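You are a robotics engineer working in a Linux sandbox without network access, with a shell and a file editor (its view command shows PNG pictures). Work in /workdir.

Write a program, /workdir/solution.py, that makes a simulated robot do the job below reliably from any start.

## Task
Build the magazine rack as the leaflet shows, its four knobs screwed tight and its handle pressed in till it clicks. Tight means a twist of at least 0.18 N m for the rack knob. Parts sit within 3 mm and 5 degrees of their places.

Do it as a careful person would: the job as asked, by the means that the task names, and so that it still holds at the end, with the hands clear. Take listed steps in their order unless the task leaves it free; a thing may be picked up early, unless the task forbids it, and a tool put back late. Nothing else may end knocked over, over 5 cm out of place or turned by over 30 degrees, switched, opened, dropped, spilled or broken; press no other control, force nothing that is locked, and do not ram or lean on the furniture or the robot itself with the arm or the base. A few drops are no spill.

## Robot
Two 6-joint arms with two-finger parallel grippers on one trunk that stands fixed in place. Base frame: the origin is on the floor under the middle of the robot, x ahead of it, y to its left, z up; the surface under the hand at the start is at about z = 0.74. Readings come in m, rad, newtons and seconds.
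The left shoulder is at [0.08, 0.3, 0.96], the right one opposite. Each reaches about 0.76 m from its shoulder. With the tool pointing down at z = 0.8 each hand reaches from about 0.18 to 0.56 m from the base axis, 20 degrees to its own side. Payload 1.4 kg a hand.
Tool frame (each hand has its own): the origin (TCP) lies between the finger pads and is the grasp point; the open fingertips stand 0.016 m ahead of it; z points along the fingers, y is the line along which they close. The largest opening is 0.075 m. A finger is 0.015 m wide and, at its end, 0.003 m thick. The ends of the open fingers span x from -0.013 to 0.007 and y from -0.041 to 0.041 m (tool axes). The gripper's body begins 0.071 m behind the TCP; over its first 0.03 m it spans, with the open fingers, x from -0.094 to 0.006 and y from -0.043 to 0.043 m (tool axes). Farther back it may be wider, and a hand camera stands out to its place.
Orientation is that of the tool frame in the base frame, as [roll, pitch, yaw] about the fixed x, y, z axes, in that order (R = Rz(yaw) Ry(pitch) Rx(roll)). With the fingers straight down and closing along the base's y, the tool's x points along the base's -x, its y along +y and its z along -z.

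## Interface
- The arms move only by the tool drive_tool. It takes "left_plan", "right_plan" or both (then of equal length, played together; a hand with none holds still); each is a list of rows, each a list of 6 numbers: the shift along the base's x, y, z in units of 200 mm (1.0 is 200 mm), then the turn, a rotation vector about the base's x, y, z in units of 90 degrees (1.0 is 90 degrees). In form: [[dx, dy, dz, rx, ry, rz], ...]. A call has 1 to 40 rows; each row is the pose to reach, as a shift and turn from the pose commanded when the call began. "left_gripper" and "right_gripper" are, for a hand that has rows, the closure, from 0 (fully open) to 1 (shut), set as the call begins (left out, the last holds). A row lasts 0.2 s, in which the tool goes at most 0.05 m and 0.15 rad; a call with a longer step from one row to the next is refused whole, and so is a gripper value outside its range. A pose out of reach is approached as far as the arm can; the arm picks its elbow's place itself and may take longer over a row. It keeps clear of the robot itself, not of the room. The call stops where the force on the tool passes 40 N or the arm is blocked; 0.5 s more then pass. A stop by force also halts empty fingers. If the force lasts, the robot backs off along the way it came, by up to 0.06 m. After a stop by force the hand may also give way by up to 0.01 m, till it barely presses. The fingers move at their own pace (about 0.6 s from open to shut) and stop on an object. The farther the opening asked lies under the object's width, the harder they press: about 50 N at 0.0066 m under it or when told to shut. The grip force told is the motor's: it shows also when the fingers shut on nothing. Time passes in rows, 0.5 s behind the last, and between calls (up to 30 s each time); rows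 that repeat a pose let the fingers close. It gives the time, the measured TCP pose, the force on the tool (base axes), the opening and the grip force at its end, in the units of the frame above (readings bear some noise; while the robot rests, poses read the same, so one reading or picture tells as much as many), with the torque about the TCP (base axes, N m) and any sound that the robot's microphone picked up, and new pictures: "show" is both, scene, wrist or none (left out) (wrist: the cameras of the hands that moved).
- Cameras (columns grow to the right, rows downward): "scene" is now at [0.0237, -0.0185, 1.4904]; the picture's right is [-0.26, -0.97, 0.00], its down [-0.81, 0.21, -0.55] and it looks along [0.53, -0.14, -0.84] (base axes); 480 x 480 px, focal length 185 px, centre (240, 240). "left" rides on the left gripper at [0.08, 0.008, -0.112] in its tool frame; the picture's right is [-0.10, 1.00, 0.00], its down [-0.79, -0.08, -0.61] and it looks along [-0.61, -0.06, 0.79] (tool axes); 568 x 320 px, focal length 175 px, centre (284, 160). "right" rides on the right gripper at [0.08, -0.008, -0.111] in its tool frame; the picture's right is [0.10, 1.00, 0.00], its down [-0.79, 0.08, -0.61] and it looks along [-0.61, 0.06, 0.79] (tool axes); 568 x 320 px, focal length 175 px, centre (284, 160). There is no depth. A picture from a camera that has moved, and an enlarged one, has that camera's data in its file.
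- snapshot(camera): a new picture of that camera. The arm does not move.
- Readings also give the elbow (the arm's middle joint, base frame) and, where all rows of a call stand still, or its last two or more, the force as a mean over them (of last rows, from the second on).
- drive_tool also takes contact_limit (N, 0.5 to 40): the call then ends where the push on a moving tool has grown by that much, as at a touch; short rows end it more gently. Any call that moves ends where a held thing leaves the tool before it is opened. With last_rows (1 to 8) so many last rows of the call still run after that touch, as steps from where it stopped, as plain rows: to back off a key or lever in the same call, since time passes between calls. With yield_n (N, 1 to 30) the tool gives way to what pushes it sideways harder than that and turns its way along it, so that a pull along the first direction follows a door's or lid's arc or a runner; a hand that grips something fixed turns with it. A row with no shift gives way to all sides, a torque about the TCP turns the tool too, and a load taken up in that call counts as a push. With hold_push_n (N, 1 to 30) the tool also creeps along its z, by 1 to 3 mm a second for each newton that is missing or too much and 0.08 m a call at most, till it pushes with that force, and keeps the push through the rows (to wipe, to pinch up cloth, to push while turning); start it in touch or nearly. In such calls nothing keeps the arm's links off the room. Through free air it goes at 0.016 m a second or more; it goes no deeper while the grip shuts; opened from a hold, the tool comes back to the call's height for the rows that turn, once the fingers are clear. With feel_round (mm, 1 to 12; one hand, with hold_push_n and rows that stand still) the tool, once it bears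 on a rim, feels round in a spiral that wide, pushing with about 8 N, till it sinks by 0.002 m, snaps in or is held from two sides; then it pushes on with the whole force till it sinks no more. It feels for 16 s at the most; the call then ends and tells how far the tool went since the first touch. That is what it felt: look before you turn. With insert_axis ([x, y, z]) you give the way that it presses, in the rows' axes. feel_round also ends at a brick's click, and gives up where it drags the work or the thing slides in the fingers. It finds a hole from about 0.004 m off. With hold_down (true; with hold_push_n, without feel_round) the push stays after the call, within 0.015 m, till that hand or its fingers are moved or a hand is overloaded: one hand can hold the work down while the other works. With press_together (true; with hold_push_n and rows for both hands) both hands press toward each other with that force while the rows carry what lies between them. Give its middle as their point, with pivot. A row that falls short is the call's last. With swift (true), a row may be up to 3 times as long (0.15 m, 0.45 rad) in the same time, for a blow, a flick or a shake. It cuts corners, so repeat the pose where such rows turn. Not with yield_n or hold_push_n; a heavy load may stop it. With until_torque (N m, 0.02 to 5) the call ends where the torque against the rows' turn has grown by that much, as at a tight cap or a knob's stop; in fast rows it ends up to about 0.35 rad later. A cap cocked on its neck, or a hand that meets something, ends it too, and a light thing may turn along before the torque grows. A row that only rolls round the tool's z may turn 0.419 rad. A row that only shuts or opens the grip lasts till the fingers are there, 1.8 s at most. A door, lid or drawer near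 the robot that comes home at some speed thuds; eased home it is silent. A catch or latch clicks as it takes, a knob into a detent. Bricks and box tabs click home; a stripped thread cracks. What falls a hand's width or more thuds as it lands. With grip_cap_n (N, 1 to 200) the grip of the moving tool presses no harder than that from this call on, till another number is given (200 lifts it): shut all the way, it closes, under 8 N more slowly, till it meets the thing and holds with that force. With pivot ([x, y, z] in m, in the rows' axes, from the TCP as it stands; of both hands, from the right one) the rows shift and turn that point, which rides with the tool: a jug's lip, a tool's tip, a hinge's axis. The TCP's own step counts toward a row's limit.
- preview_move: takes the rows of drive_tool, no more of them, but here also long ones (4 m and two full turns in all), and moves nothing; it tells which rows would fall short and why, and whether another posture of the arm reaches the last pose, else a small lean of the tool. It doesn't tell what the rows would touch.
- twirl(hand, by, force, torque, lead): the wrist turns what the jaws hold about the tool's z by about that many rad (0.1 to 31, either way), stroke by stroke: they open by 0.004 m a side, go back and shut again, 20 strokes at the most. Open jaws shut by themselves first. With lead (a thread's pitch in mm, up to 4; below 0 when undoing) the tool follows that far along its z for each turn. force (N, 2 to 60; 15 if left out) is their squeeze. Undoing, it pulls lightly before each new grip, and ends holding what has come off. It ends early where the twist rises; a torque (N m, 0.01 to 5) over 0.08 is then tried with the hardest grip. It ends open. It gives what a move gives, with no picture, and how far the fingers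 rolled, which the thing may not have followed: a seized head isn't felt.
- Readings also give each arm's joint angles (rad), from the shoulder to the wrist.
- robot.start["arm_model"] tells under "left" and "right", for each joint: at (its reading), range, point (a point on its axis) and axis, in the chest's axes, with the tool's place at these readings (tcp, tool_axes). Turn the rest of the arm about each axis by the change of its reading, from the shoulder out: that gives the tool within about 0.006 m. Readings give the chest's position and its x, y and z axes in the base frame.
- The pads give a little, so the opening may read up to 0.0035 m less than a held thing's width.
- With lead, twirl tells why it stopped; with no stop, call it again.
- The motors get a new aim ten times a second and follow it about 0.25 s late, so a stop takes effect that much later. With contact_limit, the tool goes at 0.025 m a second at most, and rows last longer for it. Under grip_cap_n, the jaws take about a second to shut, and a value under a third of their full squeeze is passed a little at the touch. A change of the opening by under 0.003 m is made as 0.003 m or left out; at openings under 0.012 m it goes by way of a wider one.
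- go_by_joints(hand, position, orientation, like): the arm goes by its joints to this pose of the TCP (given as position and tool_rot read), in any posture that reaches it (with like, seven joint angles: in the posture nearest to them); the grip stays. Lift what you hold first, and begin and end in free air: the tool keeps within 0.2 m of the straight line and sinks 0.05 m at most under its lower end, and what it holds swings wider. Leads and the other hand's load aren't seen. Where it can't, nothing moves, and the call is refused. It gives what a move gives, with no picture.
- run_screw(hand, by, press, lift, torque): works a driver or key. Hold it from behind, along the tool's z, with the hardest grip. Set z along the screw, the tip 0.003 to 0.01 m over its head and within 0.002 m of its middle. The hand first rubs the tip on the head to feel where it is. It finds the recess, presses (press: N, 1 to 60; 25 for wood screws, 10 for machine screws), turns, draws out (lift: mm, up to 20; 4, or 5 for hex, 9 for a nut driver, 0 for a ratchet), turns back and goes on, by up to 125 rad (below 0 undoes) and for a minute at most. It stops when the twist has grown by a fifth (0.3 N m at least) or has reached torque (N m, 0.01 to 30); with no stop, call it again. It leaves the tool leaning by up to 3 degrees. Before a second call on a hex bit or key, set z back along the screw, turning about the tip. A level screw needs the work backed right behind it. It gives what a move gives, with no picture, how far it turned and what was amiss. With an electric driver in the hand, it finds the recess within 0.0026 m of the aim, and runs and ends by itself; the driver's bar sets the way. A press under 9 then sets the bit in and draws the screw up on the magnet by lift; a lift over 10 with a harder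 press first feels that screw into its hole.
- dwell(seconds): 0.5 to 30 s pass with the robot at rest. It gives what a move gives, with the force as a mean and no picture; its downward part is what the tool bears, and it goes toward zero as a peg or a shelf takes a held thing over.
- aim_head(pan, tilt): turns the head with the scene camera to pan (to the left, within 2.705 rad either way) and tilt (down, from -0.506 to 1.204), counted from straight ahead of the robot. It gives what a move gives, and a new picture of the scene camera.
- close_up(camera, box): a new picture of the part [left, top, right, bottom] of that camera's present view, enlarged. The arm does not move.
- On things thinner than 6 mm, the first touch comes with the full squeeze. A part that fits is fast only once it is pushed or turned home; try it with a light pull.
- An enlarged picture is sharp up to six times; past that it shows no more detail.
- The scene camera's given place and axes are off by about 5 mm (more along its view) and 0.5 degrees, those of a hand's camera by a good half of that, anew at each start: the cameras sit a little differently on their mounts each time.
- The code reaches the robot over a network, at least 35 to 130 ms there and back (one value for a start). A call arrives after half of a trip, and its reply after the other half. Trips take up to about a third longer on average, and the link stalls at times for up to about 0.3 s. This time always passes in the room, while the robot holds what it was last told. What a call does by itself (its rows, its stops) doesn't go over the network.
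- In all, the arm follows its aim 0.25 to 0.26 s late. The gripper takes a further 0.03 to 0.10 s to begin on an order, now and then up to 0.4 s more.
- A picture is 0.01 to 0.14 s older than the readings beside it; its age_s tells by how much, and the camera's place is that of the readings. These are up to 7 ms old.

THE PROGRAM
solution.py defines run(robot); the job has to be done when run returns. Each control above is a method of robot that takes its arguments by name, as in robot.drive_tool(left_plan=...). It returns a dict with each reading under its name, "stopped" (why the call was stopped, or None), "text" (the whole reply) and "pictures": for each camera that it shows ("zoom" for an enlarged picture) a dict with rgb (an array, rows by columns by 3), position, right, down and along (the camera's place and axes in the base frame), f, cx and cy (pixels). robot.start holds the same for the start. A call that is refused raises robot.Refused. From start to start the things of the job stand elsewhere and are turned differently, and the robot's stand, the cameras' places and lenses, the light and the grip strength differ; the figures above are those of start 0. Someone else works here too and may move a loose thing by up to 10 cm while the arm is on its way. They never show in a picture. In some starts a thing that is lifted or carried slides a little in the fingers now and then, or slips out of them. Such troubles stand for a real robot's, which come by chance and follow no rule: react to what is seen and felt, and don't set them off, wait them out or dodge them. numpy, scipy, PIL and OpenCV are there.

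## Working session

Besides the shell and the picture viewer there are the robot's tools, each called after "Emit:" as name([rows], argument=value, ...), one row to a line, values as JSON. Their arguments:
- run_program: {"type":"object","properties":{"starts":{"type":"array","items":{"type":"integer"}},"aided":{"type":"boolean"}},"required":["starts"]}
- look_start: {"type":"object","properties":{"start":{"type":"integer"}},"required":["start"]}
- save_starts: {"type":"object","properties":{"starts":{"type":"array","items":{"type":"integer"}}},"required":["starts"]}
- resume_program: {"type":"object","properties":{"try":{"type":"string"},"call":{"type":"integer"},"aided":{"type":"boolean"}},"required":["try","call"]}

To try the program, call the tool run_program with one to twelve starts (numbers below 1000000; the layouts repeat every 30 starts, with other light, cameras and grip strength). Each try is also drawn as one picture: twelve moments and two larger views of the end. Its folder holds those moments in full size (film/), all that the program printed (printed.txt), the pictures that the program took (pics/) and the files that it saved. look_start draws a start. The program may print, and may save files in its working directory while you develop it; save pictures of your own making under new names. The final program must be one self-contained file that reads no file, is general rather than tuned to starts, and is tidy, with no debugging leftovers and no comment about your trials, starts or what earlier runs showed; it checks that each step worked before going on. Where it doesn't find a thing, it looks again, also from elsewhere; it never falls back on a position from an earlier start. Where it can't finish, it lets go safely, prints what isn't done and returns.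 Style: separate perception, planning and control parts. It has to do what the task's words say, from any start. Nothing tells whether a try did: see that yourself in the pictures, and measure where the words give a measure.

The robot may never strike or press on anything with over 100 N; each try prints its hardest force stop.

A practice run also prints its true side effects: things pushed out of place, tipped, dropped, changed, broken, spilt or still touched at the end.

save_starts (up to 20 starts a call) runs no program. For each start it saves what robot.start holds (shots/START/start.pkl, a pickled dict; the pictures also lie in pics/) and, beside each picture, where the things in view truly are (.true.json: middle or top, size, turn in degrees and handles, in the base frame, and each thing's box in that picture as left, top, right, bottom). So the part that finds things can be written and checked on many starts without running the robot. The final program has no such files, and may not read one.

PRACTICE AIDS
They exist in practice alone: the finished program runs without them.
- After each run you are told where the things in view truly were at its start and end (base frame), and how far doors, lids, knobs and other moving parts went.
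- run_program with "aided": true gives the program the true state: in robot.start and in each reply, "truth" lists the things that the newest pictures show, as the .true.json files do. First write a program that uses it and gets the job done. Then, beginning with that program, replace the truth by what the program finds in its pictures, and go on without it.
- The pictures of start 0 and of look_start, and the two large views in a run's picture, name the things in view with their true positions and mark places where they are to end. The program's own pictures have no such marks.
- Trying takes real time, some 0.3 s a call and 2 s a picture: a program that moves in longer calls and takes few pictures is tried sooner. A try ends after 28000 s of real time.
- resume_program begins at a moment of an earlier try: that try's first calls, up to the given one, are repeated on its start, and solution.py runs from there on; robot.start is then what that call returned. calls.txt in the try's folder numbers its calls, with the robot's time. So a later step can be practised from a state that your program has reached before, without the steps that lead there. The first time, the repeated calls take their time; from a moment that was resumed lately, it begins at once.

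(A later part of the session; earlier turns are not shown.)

```bash
cd /workdir && cat src/p3_map.py; cat build.py; cat exp/all.py; cat exp/k2.py; cat sm.sh
```

```text
def footprint(pose, size, margin=0.0):
    return apply(pose, np.array([(1, 1, 0), (-1, 1, 0), (-1, -1, 0), (1, -1, 0)]) * (np.array(size) / 2 + margin))


class TopView:
    """Scene pictures laid out on a level plane, each cell marked by its colour."""

    CELL = 2 * MM
    CORNER = np.array([0.16, -0.84])
    CELLS = (480, 840)

    def __init__(self, views, height):
        self.eye, self.z = views[0].camera.place, TABLE_Z + height
        self.places = self.CORNER + np.stack(np.meshgrid(*map(np.arange, self.CELLS), indexing="ij"), -1) * self.CELL
        points = np.dstack([self.places, np.full(self.CELLS, self.z)])
        features, inset = np.tile(COLOURS[UNKNOWN], (*self.CELLS, 1)), np.zeros(self.CELLS)
        for view in views:
            pixels = view.project(points)[0]
            inside = np.minimum(pixels, view.size - 1 - pixels).min(-1)
            better = inside > inset
            features[better], inset[better] = view.features(pick(view.rgb, pixels))[better], inside[better]
        red, blue, bright = (features / COLOUR_SCALE).transpose(2, 0, 1)
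        self.masks = {GREEN: (abs(red) < 0.08) & (abs(blue) < 0.11),
                      BRASS: (red > 0.1) & (blue < -0.27),
                      WALNUT: (red > 0.22) & (red - blue > 0.17) & (blue > -0.27),
                      BLUE: (red < 0.105) & (blue - red > 0.1),
                      WHITE: (red > 0.08) & (abs(red - blue + 0.02) < 0.1) & (bright > -0.1)}

    def blobs(self, mask, thinnest):
        """The places of each connected patch, largest first."""
        disc = cv2.getStructuringElement(cv2.MORPH_ELLIPSE, (int(thinnest / self.CELL) | 1,) * 2)
        count, numbers = cv2.connectedComponents(cv2.morphologyEx(mask.astype(np.uint8), cv2.MORPH_OPEN, disc))
        return sorted((self.places[numbers == k] for k in range(1, count)), key=len, reverse=True)

    def hidden_by(self, corner_sets, margin=0.0):
        """The cells that lie behind convex sets of points, as seen from the camera."""
        mask = np.zeros(self.CELLS, np.uint8)
        for corners in corner_sets:
            rays = corners - self.eye
            flat = self.eye[:2] + rays[:, :2] * (self.z - self.eye[2]) / np.minimum(rays[:, 2:], -0.05)
            cells = ((flat - self.CORNER) / self.CELL).round().astype(np.int32)
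            cv2.fillConvexPoly(mask, cv2.convexHull(np.ascontiguousarray(cells[:, ::-1])), 1)
        return cv2.dilate(mask, np.ones((2 * int(margin / self.CELL) + 1,) * 2)) > 0

    def unexplained(self, colour, world):
        """The cells on the table that have a colour which none of the known things may have put there."""
        alike = (colour, BEECH, BRASS, UNKNOWN)
        bodies = world.things() + [world.leaflet] * world.known(world.leaflet)
        known = [apply(body.pose, solid.corners) for body in bodies for solid in body.shape.solids
                 if solid.material in alike]
        table = footprint(world.table.pose, world.table.shape.size, -4 * MM)
        return self.masks[colour] & self.hidden_by([table]) & ~self.hidden_by(known, 3 * MM)

    def rectangles(self, mask, size, count):
        """The poses at which a rectangle covers most of the mask, best first."""
        half = int(np.hypot(*size[:2]) / 2 / self.CELL) + 8
        x, y = np.mgrid[-half:half + 1, -half:half + 1] * self.CELL
        best, yaws = np.zeros(self.CELLS, np.float32), np.zeros(self.CELLS)
        for yaw in np.arange(-90, 90, 2 if size[0] > size[1] else 180) * DEG:
            beyond = np.maximum(abs(x * np.cos(yaw) + y * np.sin(yaw)) - size[0] / 2,
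                                abs(y * np.cos(yaw) - x * np.sin(yaw)) - size[1] / 2) - 2 * MM
            kernel = np.where(beyond < 0, 1.0, -0.4 * (beyond < 8 * MM)) / (beyond < 0).sum()
            score = cv2.filter2D(mask.astype(np.float32), -1, kernel.astype(np.float32), borderType=cv2.BORDER_CONSTANT)
            yaws[score > best] = yaw
            best = np.maximum(best, score)
        poses = []
        while len(poses) < count and best.max() > 0.12:
            cell = np.unravel_index(best.argmax(), self.CELLS)
            poses.append(shift(*self.places[cell], self.z) @ turn(z=yaws[cell]))
            best[self.hidden_by([footprint(poses[-1], size, 8 * MM)])] = 0
        return poses


@dataclass
class Mark:
    """The patch of colour by which a thing is spotted on the table."""

    LEVEL = 0.012  # of its middle over the table

    colour: int
    size: tuple
    height: float = LEVEL  # of its middle in the thing's frame
    attitudes: tuple = (np.eye(4),)  # the ways in which the thing may lie, the usual one first

    def sites(self, top, world):
        return top.rectangles(top.unexplained(self.colour, world), self.size, 3)

    def poses(self):
        """The poses that the thing may have in the frame of a site."""
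        return [attitude @ shift(z=-self.height) for attitude in self.attitudes]


MARKS = {BASE: Mark(WALNUT, BASE_SIZE), TRAY: Mark(BLUE, TRAY_SIZE), STAND: Mark(BLUE, STAND_SIZE),
         RAIL: Mark(WALNUT, RAIL_SIZE, RAIL_SIZE[2] / 2, tuple(turn(x=k * np.pi / 2) for k in range(4))),
         KNOB: Mark(BRASS, KNOB_SIZE, KNOB_SIZE[2] / 2,
                    (np.eye(4), turn(x=np.pi), *(spin @ turn(y=np.pi / 2) for spin in spins(12)))),
         SPINDLE: Mark(WALNUT, (SPINDLE_LENGTH, SPINDLE_WIDTH, 0), SPINDLE_LENGTH / 2, (turn(y=np.pi / 2),)),
         HANDLE: Mark(WALNUT, (GRIP_LENGTH, GRIP_WIDTH, 0), GRIP_HEIGHT, (turn(x=np.pi / 2), turn(x=-np.pi / 2)))}


def find_table(top):
    """The pose and shape of the green table top, or None. The shape lies a little low, so as to hide nothing."""
    patches = [blob for blob in top.blobs(top.masks[GREEN], 14 * MM) if len(blob) > 500]
    if not patches:
        return None
    (x, y), (length, width), angle = cv2.minAreaRect((np.vstack(patches) / MM).astype(np.float32))
    size = (length * MM, width * MM, 0.0)
    return on_table(x * MM, y * MM, angle * DEG), Shape([slab((*size[:2], -10 * MM), GREEN, -11 * MM)], size=size)


def find_leaflet(top, table):
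    """The pose and shape of the leaflet, a card that leans back from the middle of its foot, or None."""
    patches = top.blobs(top.masks[WHITE] & top.hidden_by([footprint(table.pose, table.shape.size, -0.02)]), 6 * MM)
    patches = [patch for patch in patches if len(patch) > 1500 and patch[:, 0].mean() > table.place[0]]
    if not patches:
        return None
    paper = patches[0]

    def in_frame(yaw):
        return paper @ turn(z=yaw)[:2, :2]

    yaw = min(np.arange(-30, 30) * DEG, key=lambda a: np.ptp(np.percentile(in_frame(a)[:, 0], (0.2, 8))))
    flat = in_frame(yaw)
    foot = flat[flat[:, 0] < np.percentile(flat[:, 0], 0.2) + 0.03]
    half, back, height = np.ptp(foot[:, 1]) / 2, 0.135, 0.265
    corners = [(x + t, y, z) for x, z in ((0, 0), (back, height)) for y in (-half, half) for t in (0, 3 * MM)]
    beads = [beads_along((0.012, y, 0), (back + 0.012, y, height), 0.015)[::2] for y in np.linspace(-half, half, 20)]
    pose = turn(z=yaw) @ shift(foot[:, 0].min(), foot[:, 1].min() + half, TABLE_Z)
    return pose, Shape([Solid(corners, UNKNOWN)], beads)


class Calibration:
    """Kalman filter for how far a tool truly lies from its reading.

    The state has the joints' zero errors, a shift of the whole arm, a shift and a turn
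    of the tool, and the joints' play, which is forgotten as they move.
    """

    LASTING = np.r_[np.array([1.0, 1.0, 1.0, 1.5, 1.5, 2.0]) * DEG, [8 * MM] * 3, [4 * MM] * 3, [1.5 * DEG] * 3]
    PLAY = np.array([0.25, 0.25, 0.25, 0.5, 0.5, 0.5]) * DEG
    MEMORY = 0.5

    def __init__(self, kinematics):
        self.kinematics = kinematics
        self.state = np.zeros(21)
        self.covariance = np.diag(np.r_[self.LASTING, self.PLAY] ** 2)
        self.joints = None

    def _model(self, pose):
        jacobian = self.kinematics.jacobian(self.kinematics.joints(pose))
        return np.hstack([jacobian, np.vstack([pose[:3, :3].T, np.zeros((3, 3))]), np.eye(6), jacobian])

    def true_pose(self, reading):
        return reading @ from_twist(self._model(reading) @ self.state)

    def reading_for(self, pose):
        reading = pose
        for _ in range(2):
            reading = pose @ inverse(from_twist(self._model(reading) @ self.state))
        return reading

    def spread(self, reading):
        """The doubt about the tool's pose, grown by the way it has come since the last look."""
        joints = self.kinematics.joints(reading)
        way = np.inf if self.joints is None else norm(joints - self.joints) + 0.1
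        kept = np.r_[np.ones(15), np.full(6, np.exp(-way / self.MEMORY))]
        self.joints = joints
        self.state = self.state * kept
        new_play = np.diag(np.r_[np.zeros(15), self.PLAY ** 2] * (1 - kept ** 2))
        self.covariance = self.covariance * np.outer(kept, kept) + new_play
        model = self._model(reading)
        return np.linalg.cholesky(model @ self.covariance @ model.T + 1e-10 * np.eye(6))

    def learn(self, reading, twist, covariance):
        """Takes over a fit that started from the present estimate and its spread."""
        model = self._model(reading)
        before = model @ self.covariance @ model.T + 1e-10 * np.eye(6)
        gain = self.covariance @ model.T @ np.linalg.inv(before)
        self.state = self.state + gain @ twist
        self.covariance = self.covariance - gain @ (before - covariance) @ gain.T


class Eyes:
    """Takes the pictures and keeps the world up to date with them."""

    HEAD_TILT = 1.05
    MAX_ZOOM = 6

    def __init__(self, robot, world):
        self.robot, self.world = robot, world
        self.scene = Body("scene")
        self.frames = {}
        self.mounts = {}
        self.calibrations = {side: Calibration(hand.kinematics) for side, hand in world.hands.items()}

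    def open(self, readings):
        """Turns the head to the table and notes each camera's whole view and place."""
        picture = self.robot.aim_head(pan=0.0, tilt=self.HEAD_TILT)["pictures"]["scene"]
        self.scene.local = camera_pose(picture)
        self.frames["scene"] = View(picture, self.scene)
        for side, hand in self.world.hands.items():
            picture = self.robot.start["pictures"][side]
            hand.camera.local = self.mounts[side] = inverse(readings[side]) @ camera_pose(picture)
            self.frames[side] = View(picture, hand.camera)

    def view(self, camera, points=None):
        """A new picture of one camera, enlarged as far as it still shows the points."""
        frame = self.frames[camera.name]
        pixels = np.array([(0, 0), frame.size]) if points is None else frame.project(points)[0].clip(0, frame.size)
        share = max((np.ptp(pixels, axis=0) / frame.size).max() + 0.03, 1 / self.MAX_ZOOM)
        if share > 0.9:
            return View(self.robot.snapshot(camera=camera.name)["pictures"][camera.name], camera, frame.balance)
        size = np.ceil(frame.size * share)
        corner = np.clip((pixels.min(0) + pixels.max(0) - size) / 2, 0, frame.size - size).round()
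        box = [int(v) for v in (*corner, *(corner + size))]
        return View(self.robot.close_up(camera=camera.name, box=box)["pictures"]["zoom"], camera, frame.balance)

    def extent(self, body):
        return np.vstack([apply(rider.pose, rider.shape.corners) for rider in self.world.things(body)])

    def fit(self, views, freedoms, bodies=None):
        return Fit(views, bodies or self.world.things(), self.world.scenery(), freedoms)

    # ---- The whole table

    def overview(self, camera):
        if camera is not self.scene:
            return [self.view(camera)]
        return [self.view(camera, footprint(on_table(0.55, y), (0.7, 0.66, 0))) for y in (0.32, -0.36)]

    def survey(self, upright):
        """Checks that each loose thing is where it was, and seeks those of the missing ones that should be upright."""
        world, views = self.world, self.overview(self.scene)
        if not world.known(world.table):
            self._find_furniture(TopView(views, 0))
        loose = [body for body in world.things() if body.parent is None]
        if loose:
            fit = self.fit(views, {body: sliding(body, 1.5 * MM, 0.5 * DEG) for body in loose})
            shifted = [body for body in loose if norm(fit.result(body)[0][:3]) > 2 * MM or fit.firmness(body) < 0.4]
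            fit.undo()
            for body in loose:
                found, expected = fit.counts(world.things(body))
                if (body in shifted or found < 0.7 * expected) and not self.locate(body):
                    world.lose(body)
        sought = [body for body in upright if body in world.missing]
        top = TopView(views, Mark.LEVEL) if sought else None
        for body in sought:
            self._seek(body, top)

    def _find_furniture(self, top):
        world, table = self.world, find_table(top)
        if table is None:
            raise Trouble("the table is not to be seen")
        world.table.local, world.table.shape = table
        world.missing.remove(world.table)
        leaflet = find_leaflet(top, world.table)
        if leaflet is not None:
            world.leaflet.local, world.leaflet.shape = leaflet
            world.missing.remove(world.leaflet)

    def _seek(self, body, top):
        world = self.world
        for site in MARKS[body.shape].sites(top, world):
            body.put(on_table(*site[:2, 3], yaw_of(site)))
            world.missing.remove(body)
            if self.locate(body):
                return
            world.missing.append(body)

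    def locate(self, body):
        """Places one loose thing exactly, in an enlarged scene picture; tells whether it is there.

        It may look a little nearer or farther than it is, and the handle may lean in its stand.
        """
        world, views = self.world, [self.view(self.scene, self.extent(body))]
        sight, level = self.scene.place - body.middle, body.place[2]
        spread = np.c_[sliding(body, 6 * MM, 2.7 * DEG), np.r_[0.007 * sight @ body.pose[:3, :3], 0, 0, 0]]
        leaning = {world.handle: freedom(0, (1.5 * DEG, 0, 0))} if body is world.stand is world.handle.parent else {}
        fits = [self.fit(views, {body: spread}, [rider for rider in world.things(body) if rider not in leaning])]
        fits += [self.fit(views, {**leaning, body: 0.3 * spread}, world.things(body))]
        body.put(shift(*sight * (level - body.place[2]) / sight[2]) @ body.pose)
        if fits[-1].confirms(body, 0.45):
            return True
        for fit in reversed(fits):
            fit.undo()
        return False

    def spot(self, body, camera):
        """The sites at which a camera shows something like a missing thing."""
        return MARKS[body.shape].sites(TopView(self.overview(camera), Mark.LEVEL), self.world)

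    def examine(self, body, pose):
        """Tries each way that a missing thing may lie at a site, with all cameras; tells whether it is there."""
        world, mark, site = self.world, MARKS[body.shape], Body("site", pose=pose)
        hands, length = world.hands.values(), mark.size[0]
        points = np.vstack([apply(shift(*step) @ pose @ local, body.shape.corners) for local in mark.poses()[:2]
                            for step in itertools.product((-0.02, 0.02), (-0.02, 0.02), (0, 0.04))])
        views = [self.view(camera, points) for camera in (self.scene, *(hand.camera for hand in hands))]
        world.missing.remove(body)

        def attempt(start, local, freedoms):
            site.local, body.local, body.parent = start, local, site
            fit = self.fit(views, freedoms, world.things(body))
            outcome = fit.score(), site.pose, body.pose, fit.confirms(body, 0.5)
            LOG('   attempt', round(outcome[0], 1), 1000 * body.middle, body.pose[:3, 2], outcome[3])
            fit.undo()
            return outcome

        wide = {site: freedom((8 * MM + 0.04 * length, 8 * MM, 8 * MM), (0, 0.25 * length, 3 * DEG))}
        start, _, _ = first_choice([attempt(raised(pose, height), mark.poses()[0], wide) for height in (0, 0.02, 0.04)])
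        close = {site: freedom(2 * MM, (0, 0.03 * length, 7 * MM / length))}
        close.update({hand.tool: freedom(1.5 * MM) for hand in hands})
        _, lying, found = first_choice([attempt(start, local, close) for local in mark.poses()])
        body.put(lying)
        if not found:
            world.lose(body)
        return found

    def level_scene_camera(self):
        """Corrects the scene camera's height and lean by the things that stand on the table."""
        world = self.world
        loose = [body for body in world.things() if body.parent is None]
        groups = ([world.base], [world.tray], [world.stand], world.rails, world.knobs)
        views = [self.view(self.scene, np.vstack([self.extent(b) for b in group if b in loose]))
                 for group in groups if set(group) & set(loose)]
        if not views:
            raise Trouble("none of the things is to be seen")
        over_things = shift(*-loose[0].place) @ self.scene.pose
        leaning = carried_over(freedom((0, 0, 8 * MM), (0.6 * DEG, 0.6 * DEG, 0)), over_things)
        self.fit(views, {self.scene: leaning, **{body: sliding(body, 3 * MM, 1 * DEG) for body in loose}})

    # ---- The hands

    def measure_mount(self, hand):
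        """Finds where a hand's camera sits from the look of its own open fingers."""
        tips = apply(hand.tool.pose, [(x, y, z) for x, z in ((0.01, 0.03), (-0.02, -0.03)) for y in (-0.06, 0.06)])
        views = [self.view(hand.camera, tips)]
        fit = Fit(views, hand.fingers, hand.bodies(), {hand.camera: freedom(3 * MM, 0.3 * DEG)})
        if fit.share() < 0.55:
            fit.undo()

    def look(self, hand, freedoms=None, details=()):
        """Finds a hand's true pose in its camera's picture, along with other free frames.

        Each of the details, a camera and some points, adds an enlarged picture.
        """
        views = [self.view(camera, points) for camera, points in (*details, (hand.camera, None))]
        readings = {other: view.reading @ inverse(self.mounts[other.side])
                    for view in views for other in self.world.hands.values() if view.camera is other.camera}
        spreads = {}
        for other, reading in readings.items():
            spreads[other.tool] = self.calibrations[other.side].spread(reading)
            other.set(self.calibrations[other.side].true_pose(reading), other.opening)
        fit = self.fit(views, {**spreads, **(freedoms or {})})
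        standing = [body for body in self.world.things() if not body.rides_on(hand.tool)]
        found, expected = fit.counts(standing, views[-1])
        if found < 0.4 * expected - 4:
            fit.undo()
            raise Trouble(f"the {hand.side} hand's camera does not show what it should")
        for other, reading in readings.items():
            self.calibrations[other.side].learn(reading, *fit.result(other.tool))
        return fit

    def watch(self, hand, body):
        """Finds the hand's pose beside a part that it is about to take."""
        root = body.root
        freedoms = {root: sliding(root, 1 * MM, 0.5 * DEG)}
        if body.shape is KNOB:
            freedoms[body] = sliding(body, 2 * MM, 0)
        if not self.look(hand, freedoms, [(self.scene, self.extent(root))]).confirms(body, 0.4):
            raise Trouble(f"the {body.name} is no longer where it was")

    def sight(self, hand, seat, looseness=1.0):
        """Measures a hand's load and its seat on the base, from the head and from both hands."""
        load, base = hand.load, self.world.base
        length, width, height = load.shape.size
        lowest = TABLE_Z + (0.03 if load.shape is RAIL else RAIL_TOP if load.shape is KNOB else 0)
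        flat = footprint(seat, (length, width, 0), np.array([0.02, 0.02, 0]))[:, :2]
        points = np.array([(x, y, z) for x, y in flat for z in (lowest, self.extent(load)[:, 2].max())])
        cameras = [self.scene, self.world.partner(hand).camera] + [hand.camera] * (length == width)
        between_pads = freedom((1.5 * MM, 0.5 * MM, 1.5 * MM), (0.5 * DEG, 2 * DEG, 0.5 * DEG))
        for scale in (looseness, 4, 10):
            slip = carried_over(scale * between_pads, load.local)
            if load.shape is KNOB:
                slip = sliding(load, scale * 1.2 * MM, 0)
            fit = self.look(hand, {base: sliding(base, scale * 0.7 * MM, scale * 0.2 * DEG), load: slip},
                            [(camera, points) for camera in cameras])
            if fit.confirms(load, 0.45 if scale == looseness else 0.3):
                return
        raise Trouble(f"the {load.name} does not lie in the fingers as it should")

    def verify(self, hand, parts):
        """Checks, from the head and from both hands, that parts sit on the base where they were put."""
        base, points = self.world.base, np.vstack([self.extent(part) for part in parts])
        cameras = [self.scene, self.world.partner(hand).camera] + [hand.camera] * (len(parts) > 1)
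        freedoms = {base: sliding(base, MM, 0.3 * DEG)}
        freedoms.update({part: freedom((0.5 * MM, 0.5 * MM, 3 * MM), (DEG, DEG, 0)) for part in parts})
        fit = self.look(hand, freedoms, [(camera, points) for camera in cameras])
        astray = [part for part in parts if norm(fit.result(part)[0][:3]) > 3 * MM or fit.misses([part])]
        LOG('   verify', *[f'{part.name} {fit.result(part)[0][2] * 1000:.1f} {fit.counts([part])}' for part in parts])
        for part in set(parts) - set(astray):
            part.local = fit.origins[part]
        if astray:
            raise Trouble(f"a {astray[0].name} is not seen to sit in its place")


"""build.py            -> final solution.py (development hooks stripped)
   build.py exp/x.py [state.pkl] -> development build with main(builder) from exp/x.py"""
import glob, sys, os, re
s=''.join(open(f).read() for f in sorted(glob.glob('/workdir/src/p*.py')))
if len(sys.argv)>1:
    s+=open('/workdir/devwrap.py').read()+f"\nRESUME={os.path.abspath(sys.argv[2]) if len(sys.argv)>2 else None!r}\n"+open(sys.argv[1]).read()
else:
    s=re.sub(r'(?m)^ *(LOG|CHECK|STEP)\(.*\n','',s).rstrip('\n')+'\n'
    assert not re.search(r'\b(LOG|CHECK|STEP|TW)\(',s)
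compile(s,'solution.py','exec'); open('/workdir/solution.py','w').write(s)
def main(b):
    b.build(); b.eyes.view(b.eyes.scene); CHECK(b)
def tidy(b):
    fails=0
    for _ in range(12):
        try:
            if fails: b.recover()
            name,step,*a=b.next_step()
            if not name.startswith(('find a','turn a')): return True
            step(*a); LOG('== done',name,_ROBOT.n); SAVE(b,name); fails=0
        except Trouble as t:
            LOG('!!',t); fails+=1
            if fails>1: break
    LOG('!! gave up'); return False
def flip(b,p):
    p.put(p.pose@shift(z=p.shape.size[2])@turn(x=np.pi)); LOG('== flip',p.name)
    b.turn_up(p); b.search(p)
def drop(b,p,h,tw,off):
    LOG('== drop',p.name)
    hand,p,pose,op=plan_fetch(b.world,[p],[p.pose]); b.park(b.world.partner(hand)); b.take(hand,p,pose,op)
    goal=leaned_into_reach(hand,displaced(raised(hand.tool.pose,h),np.r_[off,0,tw]))
    if goal is not None and arm_gap(hand,goal,hand.opening,b.world.obstacles(hand),p.beads(p.local))>.005: b.arms.travel(hand,goal)
    b.release(hand,p.pose); b.world.lose(p); b.recover()
def main(b):
    b.wake(); b.get_bearings(); b.preparations=b.preparations[2:]; w=b.world; rng=np.random.default_rng(int(w.base.place[0]*1e4))
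    def forget():
        for p in [*w.missing]+[p for p in w.knobs+w.rails if toppled(p)]:
            if p in w.kit: w.kit.remove(p)
    def knob(): return max(w.waiting(KNOB),key=lambda k:min(w.inset(k.place),.12)-max(k.place[0]-.45,0))
    def rail(): return max(w.waiting(RAIL),key=lambda k:k.place[1])
    def both(p): flip(b,p); flip(b,p)
    for act in (lambda:both(knob()),lambda:both(rail()),lambda:drop(b,knob(),.04,np.r_[0,-50*DEG,0],(.02,0)),lambda:drop(b,rail(),.02,np.r_[0,0,12*DEG],(0,-.04)),
                lambda:drop(b,knob(),.08,np.r_[0,-20*DEG,0],w.base.place[:2]-knob().place[:2])):
        try: act()
        except Trouble as t: LOG('!! setup',t); b.recover()
        if not tidy(b): forget()
#!/bin/bash
# brief summary of runs
for r in "$@"; do echo -n "${r#*start}: "
grep -E "offsets|checkpoint|peak|heard|!!|REFUSED|out of reach|Error" /workdir/runs/$r/log.txt | sed -E 's/ *offsets.*/./; s/== checkpoint (\w+) (a |the |on a |in the )?(\w).* call ([0-9]+).*/\3\4/; s/^s[0-9]+$/s/; s/^(#[0-9]+).*heard: ([^|]*).*/<\1 \2>/; s/^(#[0-9]+).*out of reach.*/<reach>/; s/ *peak 0/p/; s/^!!.*/!/' | tr '\n' ' ' | sed -E 's/\. /./g; s/s /s/g; s/^v4 p[0-9]+ //'; echo; done
```

```bash
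cd /workdir && sed -n 140,175p src/p6_job.py; cat devwrap.py; cat ed.py
```

```text
                CHECK(self, [body])
                self.park(*self.hands)
                return
        raise NoPlan(f"the {body.name} is nowhere to be seen")

    def turn_up(self, part):
        """Gives a part that has fallen over a quarter turn; how it lies then has to be seen anew."""
        arms = self.arms
        hand, take, opening, put = plan_righting(self.world, part)
        spot = put @ inverse(take) @ part.pose
        self.park(self.world.partner(hand))
        self.take(hand, part, take, opening)
        self.touch_down(hand, spot)
        arms.move(hand, raised(hand.tool.pose, 8 * MM * abs(put[2, 1])))
        self.release(hand, part.pose)
        self.world.lose(part)
        back = hand.tool.pose @ shift(z=-0.025)
        arms.move(hand, back, raised(back, HANDLING[part.shape].rise))

    def put_back(self, hand):
        """Returns the load to where it was taken from."""
        source, rise = hand.source, HANDLING[hand.load.shape].rise
        self.make_way(self.world.partner(hand), source.pose)
        self.arms.travel(hand, holding(hand, source.pose, rise))
        self.eyes.look(hand)
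        self.arms.line_up(hand, source.pose, rise)
        self.arms.feel(hand, holding(hand, source.pose, -2 * MM), 15)
        self.release(hand, source.pose, source.parent)
        self.arms.move(hand, above(hand, hand.tool.pose, rise))

    def give_up(self):
        """Empties the hands, draws them clear and tells what is left to do."""
        for action, hand in itertools.product((self.withdraw, self.put_back, self.park), self.hands):
            try:
                if hand.load is not None or action != self.put_back:
                    action(hand)


# ---------------- development wrapper ----------------
import pickle as _pickle, time as _time, traceback as _tb, os as _os
np.set_printoptions(suppress=True, precision=1, linewidth=200)
_LOG = open('log.txt', 'w')
def LOG(*a): print(*a, file=_LOG, flush=True)
def TW(x): return np.r_[x[:3] * 1000, np.degrees(x[3:])].round(1)
_TIMES = {}
class _Proxy:
    def __init__(s, r, n=0): s.r, s.n, s.start, s.Refused, s.truth, s.clock = r, n, r.start, r.Refused, r.start.get('truth'), 0
    def __getattr__(s, name):
        def call(**k):
            s.n += 1; t0 = _time.time()
            try: rep = getattr(s.r, name)(**k)
            except s.Refused as e:
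                LOG(f'#{s.n} {name} REFUSED {e}'); raise
            kind = name + str(k.get('camera', ''))[:5]; _TIMES.setdefault(kind, []).append(_time.time() - t0)
            if rep.get('truth'): s.truth = rep['truth']
            if 'left_position' in rep:
                s.clock = rep['clock']
                o = {a: (round(b, 2) if isinstance(b, float) else b) for a, b in k.items() if not a.endswith('_plan') and b != 200}
                t = f"#{s.n} {rep['clock']:.0f}s {name if name != 'drive_tool' else ''} {o if o else ''}"
                for h in ('left', 'right'):
                    if h + '_plan' in k or k.get('hand') == h:
                        if h + '_plan' in k: t += f" {h[0].upper()} {len(k[h + '_plan'])}r {TW(np.array(k[h + '_plan'][-1]) * Arms.ROW_UNITS)}"
                        t += f" p{np.array(rep[h + '_position']) * 1000} F{np.array(rep[h + '_wrist_force'])} T{np.array(rep[h + '_wrist_torque']).tolist()} w{rep[h + '_width'] * 1000:.1f} g{rep[h + '_gripper_force']:.0f}"
                extra = [l for l in rep['text'].split('\n') if not l.startswith(('left_', 'right_', 'clock', 'chest', 'head pan', 'truth', 'stopped in row', 'stops so far')) and 'joints allow' not in l]
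                LOG(t, ('STOP ' + str(rep['stopped'])[11:(22 if 'as much as was asked' in rep['stopped'] else 300)]) if rep['stopped'] else '', '|'.join(extra)[:400])
            return rep
        return call
_Fit = Fit
_ROBOT = None
class Fit(_Fit):
    def __init__(s, *a, **k):
        t = _time.process_time(); super().__init__(*a, **k)
        ims = []
        for v in s.views:
            im = cv2.resize(v.rgb.clip(0, 255).astype(np.uint8), None, fx=1.5, fy=1.5, interpolation=cv2.INTER_CUBIC)
            for o in s.outlines:
                if o.view is v:
                    for p, m in zip(v.project(o.points())[0], o.matched):
                        cv2.circle(im, tuple(int(x) for x in (((p + .5) * 1.5 - .5) * 16).round()), 14, (0, 255, 255) if m else (255, 0, 0), -1, cv2.LINE_AA, 4)
            ims.append(cv2.copyMakeBorder(im, 0, int(max(w.size[1] for w in s.views) * 1.5) - im.shape[0], 0, 0, cv2.BORDER_CONSTANT))
        _os.makedirs('fits', exist_ok=True); name = f'fits/{_ROBOT.n}'
        while _os.path.exists(name + '.jpg'): name += 'b'
        cv2.imwrite(name + '.jpg', np.hstack(ims)[..., ::-1])
        LOG(f'   {name} {_time.process_time() - t:.1f}s', [s.counts(None, v) for v in s.views],
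            *[f'{f.name}{TW(s.result(f)[0])}{s.counts([b for b in s.bodies if b.rides_on(f)])}' + (f'~{s.firmness(f):.2f}' if f in s.bodies else '') for f in list(s.freedoms)[:4]])
def _names(): return {k: v for k, v in globals().items() if isinstance(v, (type, Shape)) and getattr(v, '__module__', __name__) == Shape.__module__}
def SAVE(b, tag):
    ids = {id(v): k for k, v in _names().items()}; ids[id(_ROBOT)] = '_ROBOT'
    class P(_pickle.Pickler):
        def persistent_id(s, o): return ids.get(id(o))
    with open(f'state_{_ROBOT.n}.pkl', 'wb') as f: P(f).dump(b)
    LOG(f'== checkpoint {tag} call {_ROBOT.n} t={_ROBOT.clock:.0f}')
def LOAD(path):
    class U(_pickle.Unpickler):
        def persistent_load(s, k): return globals()[k]
    b = U(open(path, 'rb')).load(); w = b.world; w.holders = [w.base, w.stand, w.tray]
    for x in w.scenery(): x.shape.corners = np.vstack([q.corners for q in x.shape.solids])
    return b
_TRUE = {'base': ('magazine rack base', .083), 'spindle': ('spindle', .07), 'rail': ('rack rail', .01), 'knob': ('rack knob', .011), 'handle': ('rack handle', .1155)}
def CHECK(b, bodies=None):
    for body in bodies or b.world.things():
        if body.name in _TRUE and _ROBOT.truth:
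            n, z = _TRUE[body.name]; c = apply(body.pose, UP * z)
            T = [t for t in _ROBOT.truth if t['name'] == n]
            if T:
                t = min(T, key=lambda t: norm(c - t['centre']))
                LOG(f"   truth {body.name} at {np.array(t['centre']) * 1000} err {(c - t['centre']) * 1000} yaw {yaw_of(body.pose) / DEG:.1f}/{t['yaw']} tilt {lean_of(body.pose) / DEG:.1f}/{t.get('tilt')}")
_print = print
def print(*a, **k):
    if 'file' not in k: LOG('!!', *a); a = (f'#{_ROBOT.n}',) + a
    _print(*a, **k)
UNTIL = None
def STEP(self, name):
    SAVE(self, name)
    if UNTIL and UNTIL(self, name): raise KeyboardInterrupt
_run = run
def run(robot):
    global _ROBOT
    _ROBOT = _Proxy(robot, int(RESUME.split('_')[-1][:-4]) if RESUME else 0)
    try: main(LOAD(RESUME) if RESUME else Builder(_ROBOT))
    except KeyboardInterrupt: pass
    except Exception: LOG(_tb.format_exc()); print(_tb.format_exc()[-200:])
    LOG('real time', {k: (len(v), round(sum(v))) for k, v in _TIMES.items()}, 'cpu', round(_time.process_time()), 'sim', _ROBOT.clock)
def sub(path,old,new,count=1):
    path='/workdir/src/'+path if '/' not in path else path
    s=open(path).read()
    assert s.count(old)>=1 and (count==0 or s.count(old)==count),(path,s.count(old),old[:70])
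    open(path,'w').write(s.replace(old,new))
def between(path,a,b,new):
    path='/workdir/src/'+path if '/' not in path else path
    s=open(path).read(); assert s.count(a)==1,(s.count(a),a); i=s.index(a); j=s.index(b,i+len(a)) if b else len(s)
    open(path,'w').write(s[:i]+new+s[j:])
```

```bash
cd /workdir && cat src/p1_model.py
```

```text
"""Builds the magazine rack: base, eight spindles, two rails, four knobs, handle.

The file has five parts:
  MODELS      shapes of the parts and of the hands, and the arms' kinematics
  PERCEPTION  finds the things by colour and fits their outlines in the pictures
  PLANNING    chooses grips, places and paths that are in reach and clear
  CONTROL     drives the arms, correcting their readings by what the cameras show
  JOB         the leaflet's steps, each checked before the next

Poses are 4 x 4 matrices, twists are (shift, rotation vector), units are m, rad and N.
"""
import itertools
import re
from collections import Counter
from contextlib import suppress
from dataclasses import dataclass

import cv2
import numpy as np
from scipy.sparse.csgraph import dijkstra
from scipy.spatial import ConvexHull
from scipy.spatial.distance import cdist
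from scipy.spatial.transform import Rotation

# =============================================================================
# MODELS
# =============================================================================

MM = 0.001
DEG = np.pi / 180
UP = np.array([0.0, 0.0, 1.0])
TABLE_Z = 0.74


class Trouble(Exception):
    """A step did not work; it may be tried again."""


class NoPlan(Trouble):
    """Nothing that the hands could do is in reach and clear."""


def shift(x=0.0, y=0.0, z=0.0):
    pose = np.eye(4)
    pose[:3, 3] = x, y, z
    return pose


def turn(x=0.0, y=0.0, z=0.0):
    pose = np.eye(4)
    pose[:3, :3] = cv2.Rodrigues(np.array([x, y, z], float))[0]
    return pose


def spins(count):
    return [turn(z=2 * np.pi * k / count) for k in range(count)]


def raised(pose, height):
    return shift(z=height) @ pose


def inverse(pose):
    return np.linalg.inv(pose)


def apply(pose, points):
    return np.asarray(points, float) @ pose[:3, :3].T + pose[:3, 3]


def from_twist(twist):
    return shift(*twist[:3]) @ turn(*twist[3:])


def to_twist(pose):
    return np.r_[pose[:3, 3], Rotation.from_matrix(pose[:3, :3]).as_rotvec()]


def difference(start, end):
    """The shift and turn, in base axes, that lead from one pose to another."""
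    return np.r_[end[:3, 3] - start[:3, 3], to_twist(end @ inverse(start))[3:]]


def displaced(pose, twist):
    """The pose shifted and turned about its own origin, in base axes."""
    return shift(*(pose[:3, 3] + twist[:3])) @ turn(*twist[3:]) @ shift(*-pose[:3, 3]) @ pose


def on_table(x, y, yaw=0.0):
    return shift(x, y, TABLE_Z) @ turn(z=yaw)


def yaw_of(pose):
    return np.arctan2(pose[1, 0], pose[0, 0])


def lean_of(pose):
    return np.arccos(np.clip(pose[2, 2], -1, 1))


def wrap(angle, period=2 * np.pi):
    return (angle + period / 2) % period - period / 2


def norm(vectors):
    return np.linalg.norm(vectors, axis=-1)


def unit(vectors):
    return vectors / np.maximum(norm(vectors), 1e-12)[..., None]


def first_choice(options):
    """The rest of the option whose first item, its merit, is greatest."""
    return max(options, key=lambda option: option[0])[1:]


def box_distance(points, low, high):
    beyond = np.maximum(low - points, points - high)
    return norm(np.maximum(beyond, 0)) + np.minimum(beyond.max(-1), 0)


def distance_beside(points, pose, size):
    """How far points lie outside the footprint of a thing; below zero they are over it."""
    half = np.array(size[:2]) / 2
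    return box_distance(apply(inverse(pose), points)[..., :2], -half, half)


class Solid:
    """A convex piece of one material."""

    def __init__(self, corners, material):
        self.corners = np.asarray(corners, float)
        self.material = material
        hull = ConvexHull(self.corners)
        faces = hull.equations
        self.planes = np.unique(faces.round(7) + 0.0, axis=0)
        points, steps, owners, sides = [], [], [], []
        for i, neighbours in enumerate(hull.neighbors):
            for k, j in enumerate(neighbours):
                if j > i and faces[i, :3] @ faces[j, :3] < 0.9999:
                    a, b = self.corners[np.delete(hull.simplices[i], k)]
                    count = int(np.ceil(norm(b - a) / (1.5 * MM)))
                    points.append(a + np.outer(np.arange(count) + 0.5, b - a) / count)
                    steps.append(np.tile((b - a) / count, (count, 1)))
                    owners.append(np.full(count, len(sides)))
                    sides.append([faces[i], faces[j]])
        self.edge_points, self.edge_steps = np.vstack(points), np.vstack(steps)
        self.edge_owners, self.edge_sides = np.concatenate(owners), np.array(sides)
        self.middle = self.corners.mean(0)

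    def outline(self, eye):
        """Points on the silhouette seen from the eye, and the steps between them."""
        facing = self.edge_sides @ np.r_[eye, 1] > 0
        chosen = (facing[:, 0] != facing[:, 1])[self.edge_owners]
        return self.edge_points[chosen], self.edge_steps[chosen]

    def depths(self, eye, rays):
        """How far along each ray the solid begins; infinite where it is missed."""
        slope = rays @ self.planes[:, :3].T + 1e-12
        crossing = -(self.planes @ np.r_[eye, 1]) / slope
        near = np.where(slope < 0, crossing, -np.inf).max(1)
        far = np.where(slope > 0, crossing, np.inf).min(1)
        return np.where((near < far) & (near > 0), near, np.inf)


GREEN, WALNUT, BEECH, BRASS, BLUE, BLACK, HOLE, WHITE, UNKNOWN = range(9)


def block(low, high, material):
    return Solid(list(itertools.product(*zip(low, high))), material)


def lathe(profile, material, pose=np.eye(4), facets=20):
    """A body of revolution about z from (height, radius) pairs."""
    angles = np.arange(facets) * 2 * np.pi / facets
    return Solid(apply(pose, [(r * np.cos(a), r * np.sin(a), z) for z, r in profile for a in angles]), material)


def rod(start, end, radius, material, facets=20):
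    along = np.subtract(end, start)
    axis = unit(np.cross(UP, along)) * np.arccos(unit(along)[2])
    return lathe([(0, radius), (norm(along), radius)], material, shift(*start) @ turn(*axis), facets)


def hole(x, y, z, radius):
    return rod((x, y, z - 0.05 * MM), (x, y, z + 0.05 * MM), radius, HOLE)


def slab(size, material, foot=0.0):
    return block((-size[0] / 2, -size[1] / 2, foot), (size[0] / 2, size[1] / 2, size[2]), material)


def beads_along(start, end, radius):
    """Spheres (x, y, z, radius) that stand for a rod when paths are checked."""
    count = int(norm(np.subtract(end, start)) / (10 * MM)) + 2
    return np.c_[np.linspace(start, end, count), np.full(count, radius)]


def beads_over(size):
    """Spheres that stand for the top of a slab."""
    radius = 10 * MM
    xs, ys = (np.linspace(radius - s / 2, s / 2 - radius, int(s / (15 * MM)) + 1) for s in size[:2])
    return np.array([(x, y, size[2] - radius - MM, radius + MM) for x in xs for y in ys])


class Shape:
    """Solids for the cameras, beads for path checks, and the footprint on the table."""

    def __init__(self, solids, beads=(), size=None):
        self.solids = list(solids)
        self.beads = np.vstack([np.zeros((0, 4)), *beads])
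        self.size = size
        self.corners = np.vstack([solid.corners for solid in self.solids])


class Body:
    """A frame, with or without a shape, that may ride on another."""

    def __init__(self, name, shape=None, pose=np.eye(4), parent=None):
        self.name, self.shape, self.local, self.parent = name, shape, pose, parent

    @property
    def pose(self):
        return self.local if self.parent is None else self.parent.pose @ self.local

    @property
    def place(self):
        return self.pose[:3, 3]

    @property
    def middle(self):
        return apply(self.pose, UP * self.shape.size[2] / 2)

    @property
    def root(self):
        return self if self.parent is None else self.parent.root

    def put(self, pose, parent=None):
        self.local = pose if parent is None else inverse(parent.pose) @ pose
        self.parent = parent

    def rides_on(self, other):
        return self is other or (self.parent is not None and self.parent.rides_on(other))

    def beads(self, pose=None):
        beads = self.shape.beads
        return np.c_[apply(self.pose if pose is None else pose, beads[:, :3]), beads[:, 3]]


# ---- The kit. Each part has its origin under its middle and x along its length.

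BASE_SIZE = (0.310, 0.156, 0.0233)
RAIL_SIZE = (0.304, 0.024, 0.020)
TRAY_SIZE = (0.194, 0.110, 0.032)
STAND_SIZE = (0.260, 0.060, 0.046)
KNOB_SIZE = (0.026, 0.026, 0.022)
ROW_Y, POST_X, LEG_X = 0.058, 0.135, 0.110
POST_TOP, RAIL_TOP, STUD_TOP, POST_WIDTH = 0.137, 0.157, 0.166, 0.016
THREAD_PITCH = 1 * MM
SPINDLE_LENGTH, SPINDLE_WIDTH = 0.140, 0.012
GRIP_HEIGHT, GRIP_LENGTH, GRIP_WIDTH = 0.220, 0.110, 0.022
POSTS = [(x, y) for x in (-POST_X, POST_X) for y in (-ROW_Y, ROW_Y)]
SPINDLE_HOLES = [(x, y) for y in (-ROW_Y, ROW_Y) for x in (-0.081, -0.027, 0.027, 0.081)]
TRAY_HOLES = [(x, y) for x in (-0.072, -0.024, 0.024, 0.072) for y in (-0.030, 0.030)]
HOLE_FLOOR, TRAY_FLOOR, STAND_FLOOR = 0.008, 0.007, 0.006


def base_shape():
    top = BASE_SIZE[2]
    solids, beads = [slab(BASE_SIZE, WALNUT, 1 * MM)], [beads_over(BASE_SIZE)]
    solids += [hole(x, y, top, 6.0 * MM) for x, y in SPINDLE_HOLES]
    solids += [hole(x, 0, top, 5.0 * MM) for x in (-LEG_X, LEG_X)]
    for x, y in POSTS:
        stud = [(POST_TOP, 3 * MM), (STUD_TOP - 3 * MM, 3 * MM), (STUD_TOP, 1.5 * MM)]
        solids += [rod((x, y, top), (x, y, POST_TOP), POST_WIDTH / 2, WALNUT), lathe(stud, BRASS, shift(x, y), 12)]
        beads += [beads_along((x, y, top), (x, y, POST_TOP - 4 * MM), POST_WIDTH / 2),
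                  beads_along((x, y, POST_TOP), (x, y, STUD_TOP - 3 * MM), 3 * MM)]
    return Shape(solids, beads, BASE_SIZE)


def handle_shape():
    radius, bend, half_grip = 5 * MM, 0.030, GRIP_LENGTH / 2
    ends = (-half_grip, 0, GRIP_HEIGHT), (half_grip, 0, GRIP_HEIGHT)
    solids, beads = [rod(*ends, GRIP_WIDTH / 2, WALNUT)], [beads_along(*ends, GRIP_WIDTH / 2)]
    for side in (-1, 1):
        arc = [(side * (LEG_X - bend + bend * np.cos(a)), 0, GRIP_HEIGHT - bend + bend * np.sin(a))
               for a in np.linspace(0, np.pi / 2, 5)]
        line = [(side * LEG_X, 0, 0), *arc, (side * half_grip, 0, GRIP_HEIGHT)]
        solids += [rod(a, b, radius, BRASS, 16) for a, b in zip(line, line[1:])]
        line[0] = (side * LEG_X, 0, radius)
        beads += [beads_along(a, b, radius) for a, b in zip(line, line[1:])]
    return Shape(solids, beads, (2 * (LEG_X + radius), GRIP_WIDTH, GRIP_HEIGHT + GRIP_WIDTH / 2))


BASE = base_shape()
HANDLE = handle_shape()
RAIL = Shape([slab(RAIL_SIZE, WALNUT)] + [hole(x, 0, 0, 6.0 * MM) for x, _ in SPINDLE_HOLES[:4]]
             + [hole(x, 0, z, 3.4 * MM) for x in (-POST_X, POST_X) for z in (0, RAIL_SIZE[2])],
             [beads_over(RAIL_SIZE)], RAIL_SIZE)
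TRAY = Shape([slab(TRAY_SIZE, BLUE)], [beads_over(TRAY_SIZE)], TRAY_SIZE)
STAND = Shape([slab(STAND_SIZE, BLUE)], [beads_over(STAND_SIZE)], STAND_SIZE)
SPINDLE = Shape([lathe(np.array([(0, 4), (3.5, 6), (136.5, 6), (140, 4)]) * MM, BEECH)],
                [beads_along((0, 0, 6 * MM), (0, 0, SPINDLE_LENGTH - 6 * MM), 6 * MM)],
                (SPINDLE_WIDTH, SPINDLE_WIDTH, SPINDLE_LENGTH))
KNOB = Shape([lathe(np.array([(0, 11.4), (4, 12.4), (9, 13), (15, 12.6), (19, 11.3), (22, 9.2)]) * MM, BRASS),
              hole(0, 0, 0, 3 * MM)], [[(0, 0, 10 * MM, 14 * MM)]], KNOB_SIZE)

# Where the parts go, in the base's frame. With its x to the robot's left, the far row comes first.
SEATS = {SPINDLE: [shift(x, y, HOLE_FLOOR) for x, y in SPINDLE_HOLES],
         RAIL: [shift(0, y, POST_TOP) for y in (-ROW_Y, ROW_Y)],
         KNOB: [shift(x, y, RAIL_TOP) for x, y in POSTS],
         HANDLE: [shift(z=HOLE_FLOOR)]}

# ---- The hand, in its tool frame.

MAX_OPENING = 0.075
FINGERTIP = 0.016
# Cuts through a finger: z, the x of its far edge and its thickness; the near edge is straight.
FINGER_CUTS = np.array([(16, -4.8, 2.8), (3, -16.4, 5.2), (-10.5, -25.1, 7.6), (-51, -48.5, 24.6), (-80, -66, 26)]) * MM
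FINGER_EDGE = 6.4 * MM
# The housing, the wrist, the camera and the camera's bracket, by opposite corners.
HAND_BLOCKS = np.array([[(-94, -43, -101), (6, 43, -66)], [(-94, -33, -200), (-10, 33, -101)],
                        [(70, -24, -140), (106, 24, -102)], [(-10, -14, -145), (70, 14, -112)]]) * MM


def hand_shape(side):
    """What a hand hides from the cameras, without the fingers."""
    camera = np.array([90, 8 * side, -122]) * MM
    return Shape([block(*corners, UNKNOWN) for corners in (*HAND_BLOCKS[:2], (camera - 13 * MM, camera + 13 * MM))]
                 + [rod((-0.015, 0, -0.125), camera, 5 * MM, UNKNOWN, 6)])


def finger_shape(side):
    cuts = [[(x, side * y, z) for x in (far, FINGER_EDGE) for y in (0, thick)] for z, far, thick in FINGER_CUTS]
    return Shape(Solid(a + b, BLACK) for a, b in zip(cuts, cuts[1:]))


def tool_pose(place, heading, tilt):
    """The tool leaning from straight down toward a heading; its camera is on the side it comes from."""
    return shift(*place) @ turn(z=heading) @ turn(y=np.pi - tilt)


class Kinematics:
    """One arm: yaw, shoulder, elbow, wrist pitch, wrist yaw and roll."""

    OFFSET, UPPER, FORE, CROOK, LINK = 0.020, 0.264, 0.2522, 0.240, 0.074
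    WRIST = np.array([-0.042, 0.0, -0.1668])
    LOW = np.array([-2.5, -1.536, 0.35, -1.536, -1.536, -2.059])
    HIGH = np.array([2.5, 2.059, 3.054, 1.536, 1.536, 2.059])

    def __init__(self, foot):
        self.foot = np.asarray(foot, float)

    def heading_to(self, place):
        return np.arctan2(place[1] - self.foot[1], place[0] - self.foot[0])

    def joints(self, pose):
        """The joint angles for a tool pose, whatever their limits; the arm is straight where it falls short."""
        wrist = apply(pose, self.WRIST) - self.foot
        yaw = np.arctan2(wrist[1], wrist[0])
        m = (turn(z=-yaw) @ pose)[:3, :3] * (-1, 1, -1)
        pitch, side, roll = np.arctan2(m[0, 2], m[2, 2]), -np.arcsin(np.clip(m[1, 2], -1, 1)), np.arctan2(*m[1, :2])
        out = np.hypot(*wrist[:2]) - self.OFFSET + self.LINK * np.sin(pitch)
        up = wrist[2] + self.LINK * np.cos(pitch)
        cosine = (out ** 2 + up ** 2 - self.UPPER ** 2 - self.FORE ** 2) / (2 * self.UPPER * self.FORE)
        bend = np.arccos(np.clip(cosine, -1, 1))
        shoulder = np.arctan2(out, up) - np.arctan2(self.FORE * np.sin(bend), self.UPPER + self.FORE * np.cos(bend))
        elbow = bend + self.CROOK
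        return np.array([yaw, shoulder, elbow, pitch + np.pi - shoulder - elbow, side, roll])

    def margin(self, joints):
        """How far the joints stay from their limits; below zero their pose is out of reach."""
        room = np.minimum(joints - self.LOW, self.HIGH - joints)
        return (room * (1, 1, 0.4, 1, 1, 1)).min()

    def links(self, joints):
        """The frames of the upper arm, the forearm, the wrist link and the tool."""
        upper = shift(*self.foot) @ turn(z=joints[0]) @ shift(x=self.OFFSET) @ turn(y=joints[1])
        fore = upper @ shift(z=self.UPPER) @ turn(y=joints[2] - self.CROOK)
        link = fore @ shift(z=self.FORE) @ turn(y=joints[3] + self.CROOK)
        tool = link @ shift(z=self.LINK) @ turn(x=-joints[4]) @ turn(z=-joints[5]) @ shift(*-self.WRIST)
        return upper, fore, link, tool

    def jacobian(self, joints):
        """The tool's twist, in its own axes, for each radian of each joint."""
        back = inverse(self.links(joints)[3])
        return np.array([to_twist(back @ self.links(joints + step)[3]) for step in np.eye(6) * 1e-4]).T / 1e-4


class Hand:
    """An arm as the cameras see it: the tool frame and all that moves with it."""

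    # The upper arm, the forearm and the wrist link as rods: start, end and radius.
    LIMBS = [((0, 0, -0.04), (0, 0, 0.30), 0.04),
             ((-0.055, 0, 0), (-0.005, 0, 0.27), 0.036),
             ((0, 0, -0.04), (0, 0, 0.11), 0.045)]

    def __init__(self, side, foot):
        self.side = side
        self.kinematics = Kinematics(foot)
        self.tool = Body(side + " hand", hand_shape(np.sign(foot[1])))
        self.camera = Body(side, parent=self.tool)
        self.fingers = [Body("finger", finger_shape(sign), parent=self.tool) for sign in (-1, 1)]
        self.limbs = [Body("limb", Shape([rod(start, end, radius, UNKNOWN, 8)])) for start, end, radius in self.LIMBS]
        self.outward = np.sign(foot[1])
        self.opening = MAX_OPENING
        self.load = None
        self.source = None  # where the load was taken from
        self.misreading = np.zeros(6)

    def margin(self, pose):
        return self.kinematics.margin(self.kinematics.joints(pose) + self.misreading)

    def set(self, pose, opening):
        self.tool.local, self.opening = pose, opening
        for finger, sign in zip(self.fingers, (-1, 1)):
            finger.local = shift(y=sign * opening / 2)
        for limb, frame in zip(self.limbs, self.kinematics.links(self.kinematics.joints(pose))):
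            limb.local = frame

    def bodies(self):
        return [self.tool] + self.fingers + self.limbs

    def beads(self):
        """The arm as an obstacle to the other one."""
        line = [limb.place for limb in self.limbs] + list(apply(self.tool.pose, [Kinematics.WRIST, (-0.02, 0, -0.03)]))
        return np.vstack([beads_along(a, b, 0.055)[::3] for a, b in zip(line, line[1:])]
                         + [np.r_[self.camera.place, 0.035]])


# The front edge of the plate that the arms stand on, and the head's pole.
TRUNK_BEADS = np.vstack([beads_along((0.14, -0.42, 0.875), (0.14, 0.42, 0.875), 0.025),
                         beads_along((0, 0, 0.9), (0, 0, 1.5), 0.04)[::2]])


class World:
    """What is known of the room. A body that has not been found is listed as missing."""

    def __init__(self, hands):
        self.hands = hands
        self.table, self.leaflet = Body("table"), Body("leaflet")
        self.base, self.tray, self.stand = Body("base", BASE), Body("spindle tray", TRAY), Body("handle stand", STAND)
        self.spindles = [Body("spindle", SPINDLE, shift(x, y, TRAY_FLOOR), self.tray) for x, y in TRAY_HOLES]
        self.rails = [Body("rail", RAIL) for _ in range(2)]
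        self.knobs = [Body("knob", KNOB) for _ in POSTS]
        self.handle = Body("handle", HANDLE, shift(z=STAND_FLOOR), self.stand)
        self.holders = [self.base, self.stand, self.tray]
        self.kit = [*self.holders, self.handle, *self.rails, *self.spindles, *self.knobs]
        self.missing = [body for body in [self.table, self.leaflet, *self.kit] if body.parent is None]

    def known(self, body):
        return not any(body.rides_on(lost) for lost in self.missing)

    def things(self, on=None):
        """The known parts and holders, or those of them that ride on one frame."""
        return [body for body in self.kit if self.known(body) and (on is None or body.rides_on(on))]

    def wanted(self):
        """The missing things that are parts of the rack or hold some."""
        roots = [part.root for part in self.kit if part not in (self.tray, self.stand)]
        return [body for body in self.kit if body in self.missing and body in roots]

    def seated(self, shape, seat):
        """The part that has been put on a seat of the base, or None."""
        middle = Body("seat", shape, seat, self.base).middle
        parts = [part for part in self.things(self.base) if part.shape is shape]
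        return next((part for part in parts if norm(part.middle - middle) < 8 * MM), None)

    def waiting(self, shape):
        """The known parts of a kind that are not yet on a seat."""
        seated = [self.seated(shape, seat) for seat in SEATS[shape]]
        return [part for part in self.things() if part.shape is shape and part not in seated]

    def free_seats(self, shape):
        return [seat for seat in SEATS[shape] if self.seated(shape, seat) is None]

    def partner(self, hand):
        return next(other for other in self.hands.values() if other is not hand)

    def inset(self, points):
        """How far points stay from the table's edge."""
        return -distance_beside(points, self.table.pose, self.table.shape.size)

    def lose(self, body):
        body.put(body.pose)
        self.missing.append(body)

    def scenery(self):
        fixed = [body for body in (self.table, self.leaflet) if self.known(body)]
        return self.things() + fixed + [body for hand in self.hands.values() for body in hand.bodies()]

    def obstacles(self, hand=None, but=()):
        """Beads of all that a hand has to keep clear of."""
        bodies = [b for b in self.things() if b not in but and not (hand and b.rides_on(hand.tool))]
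        bodies += [self.leaflet] * self.known(self.leaflet)
        bodies += [self.partner(hand)] if hand else []
        return np.vstack([TRUNK_BEADS] + [body.beads() for body in bodies])
```

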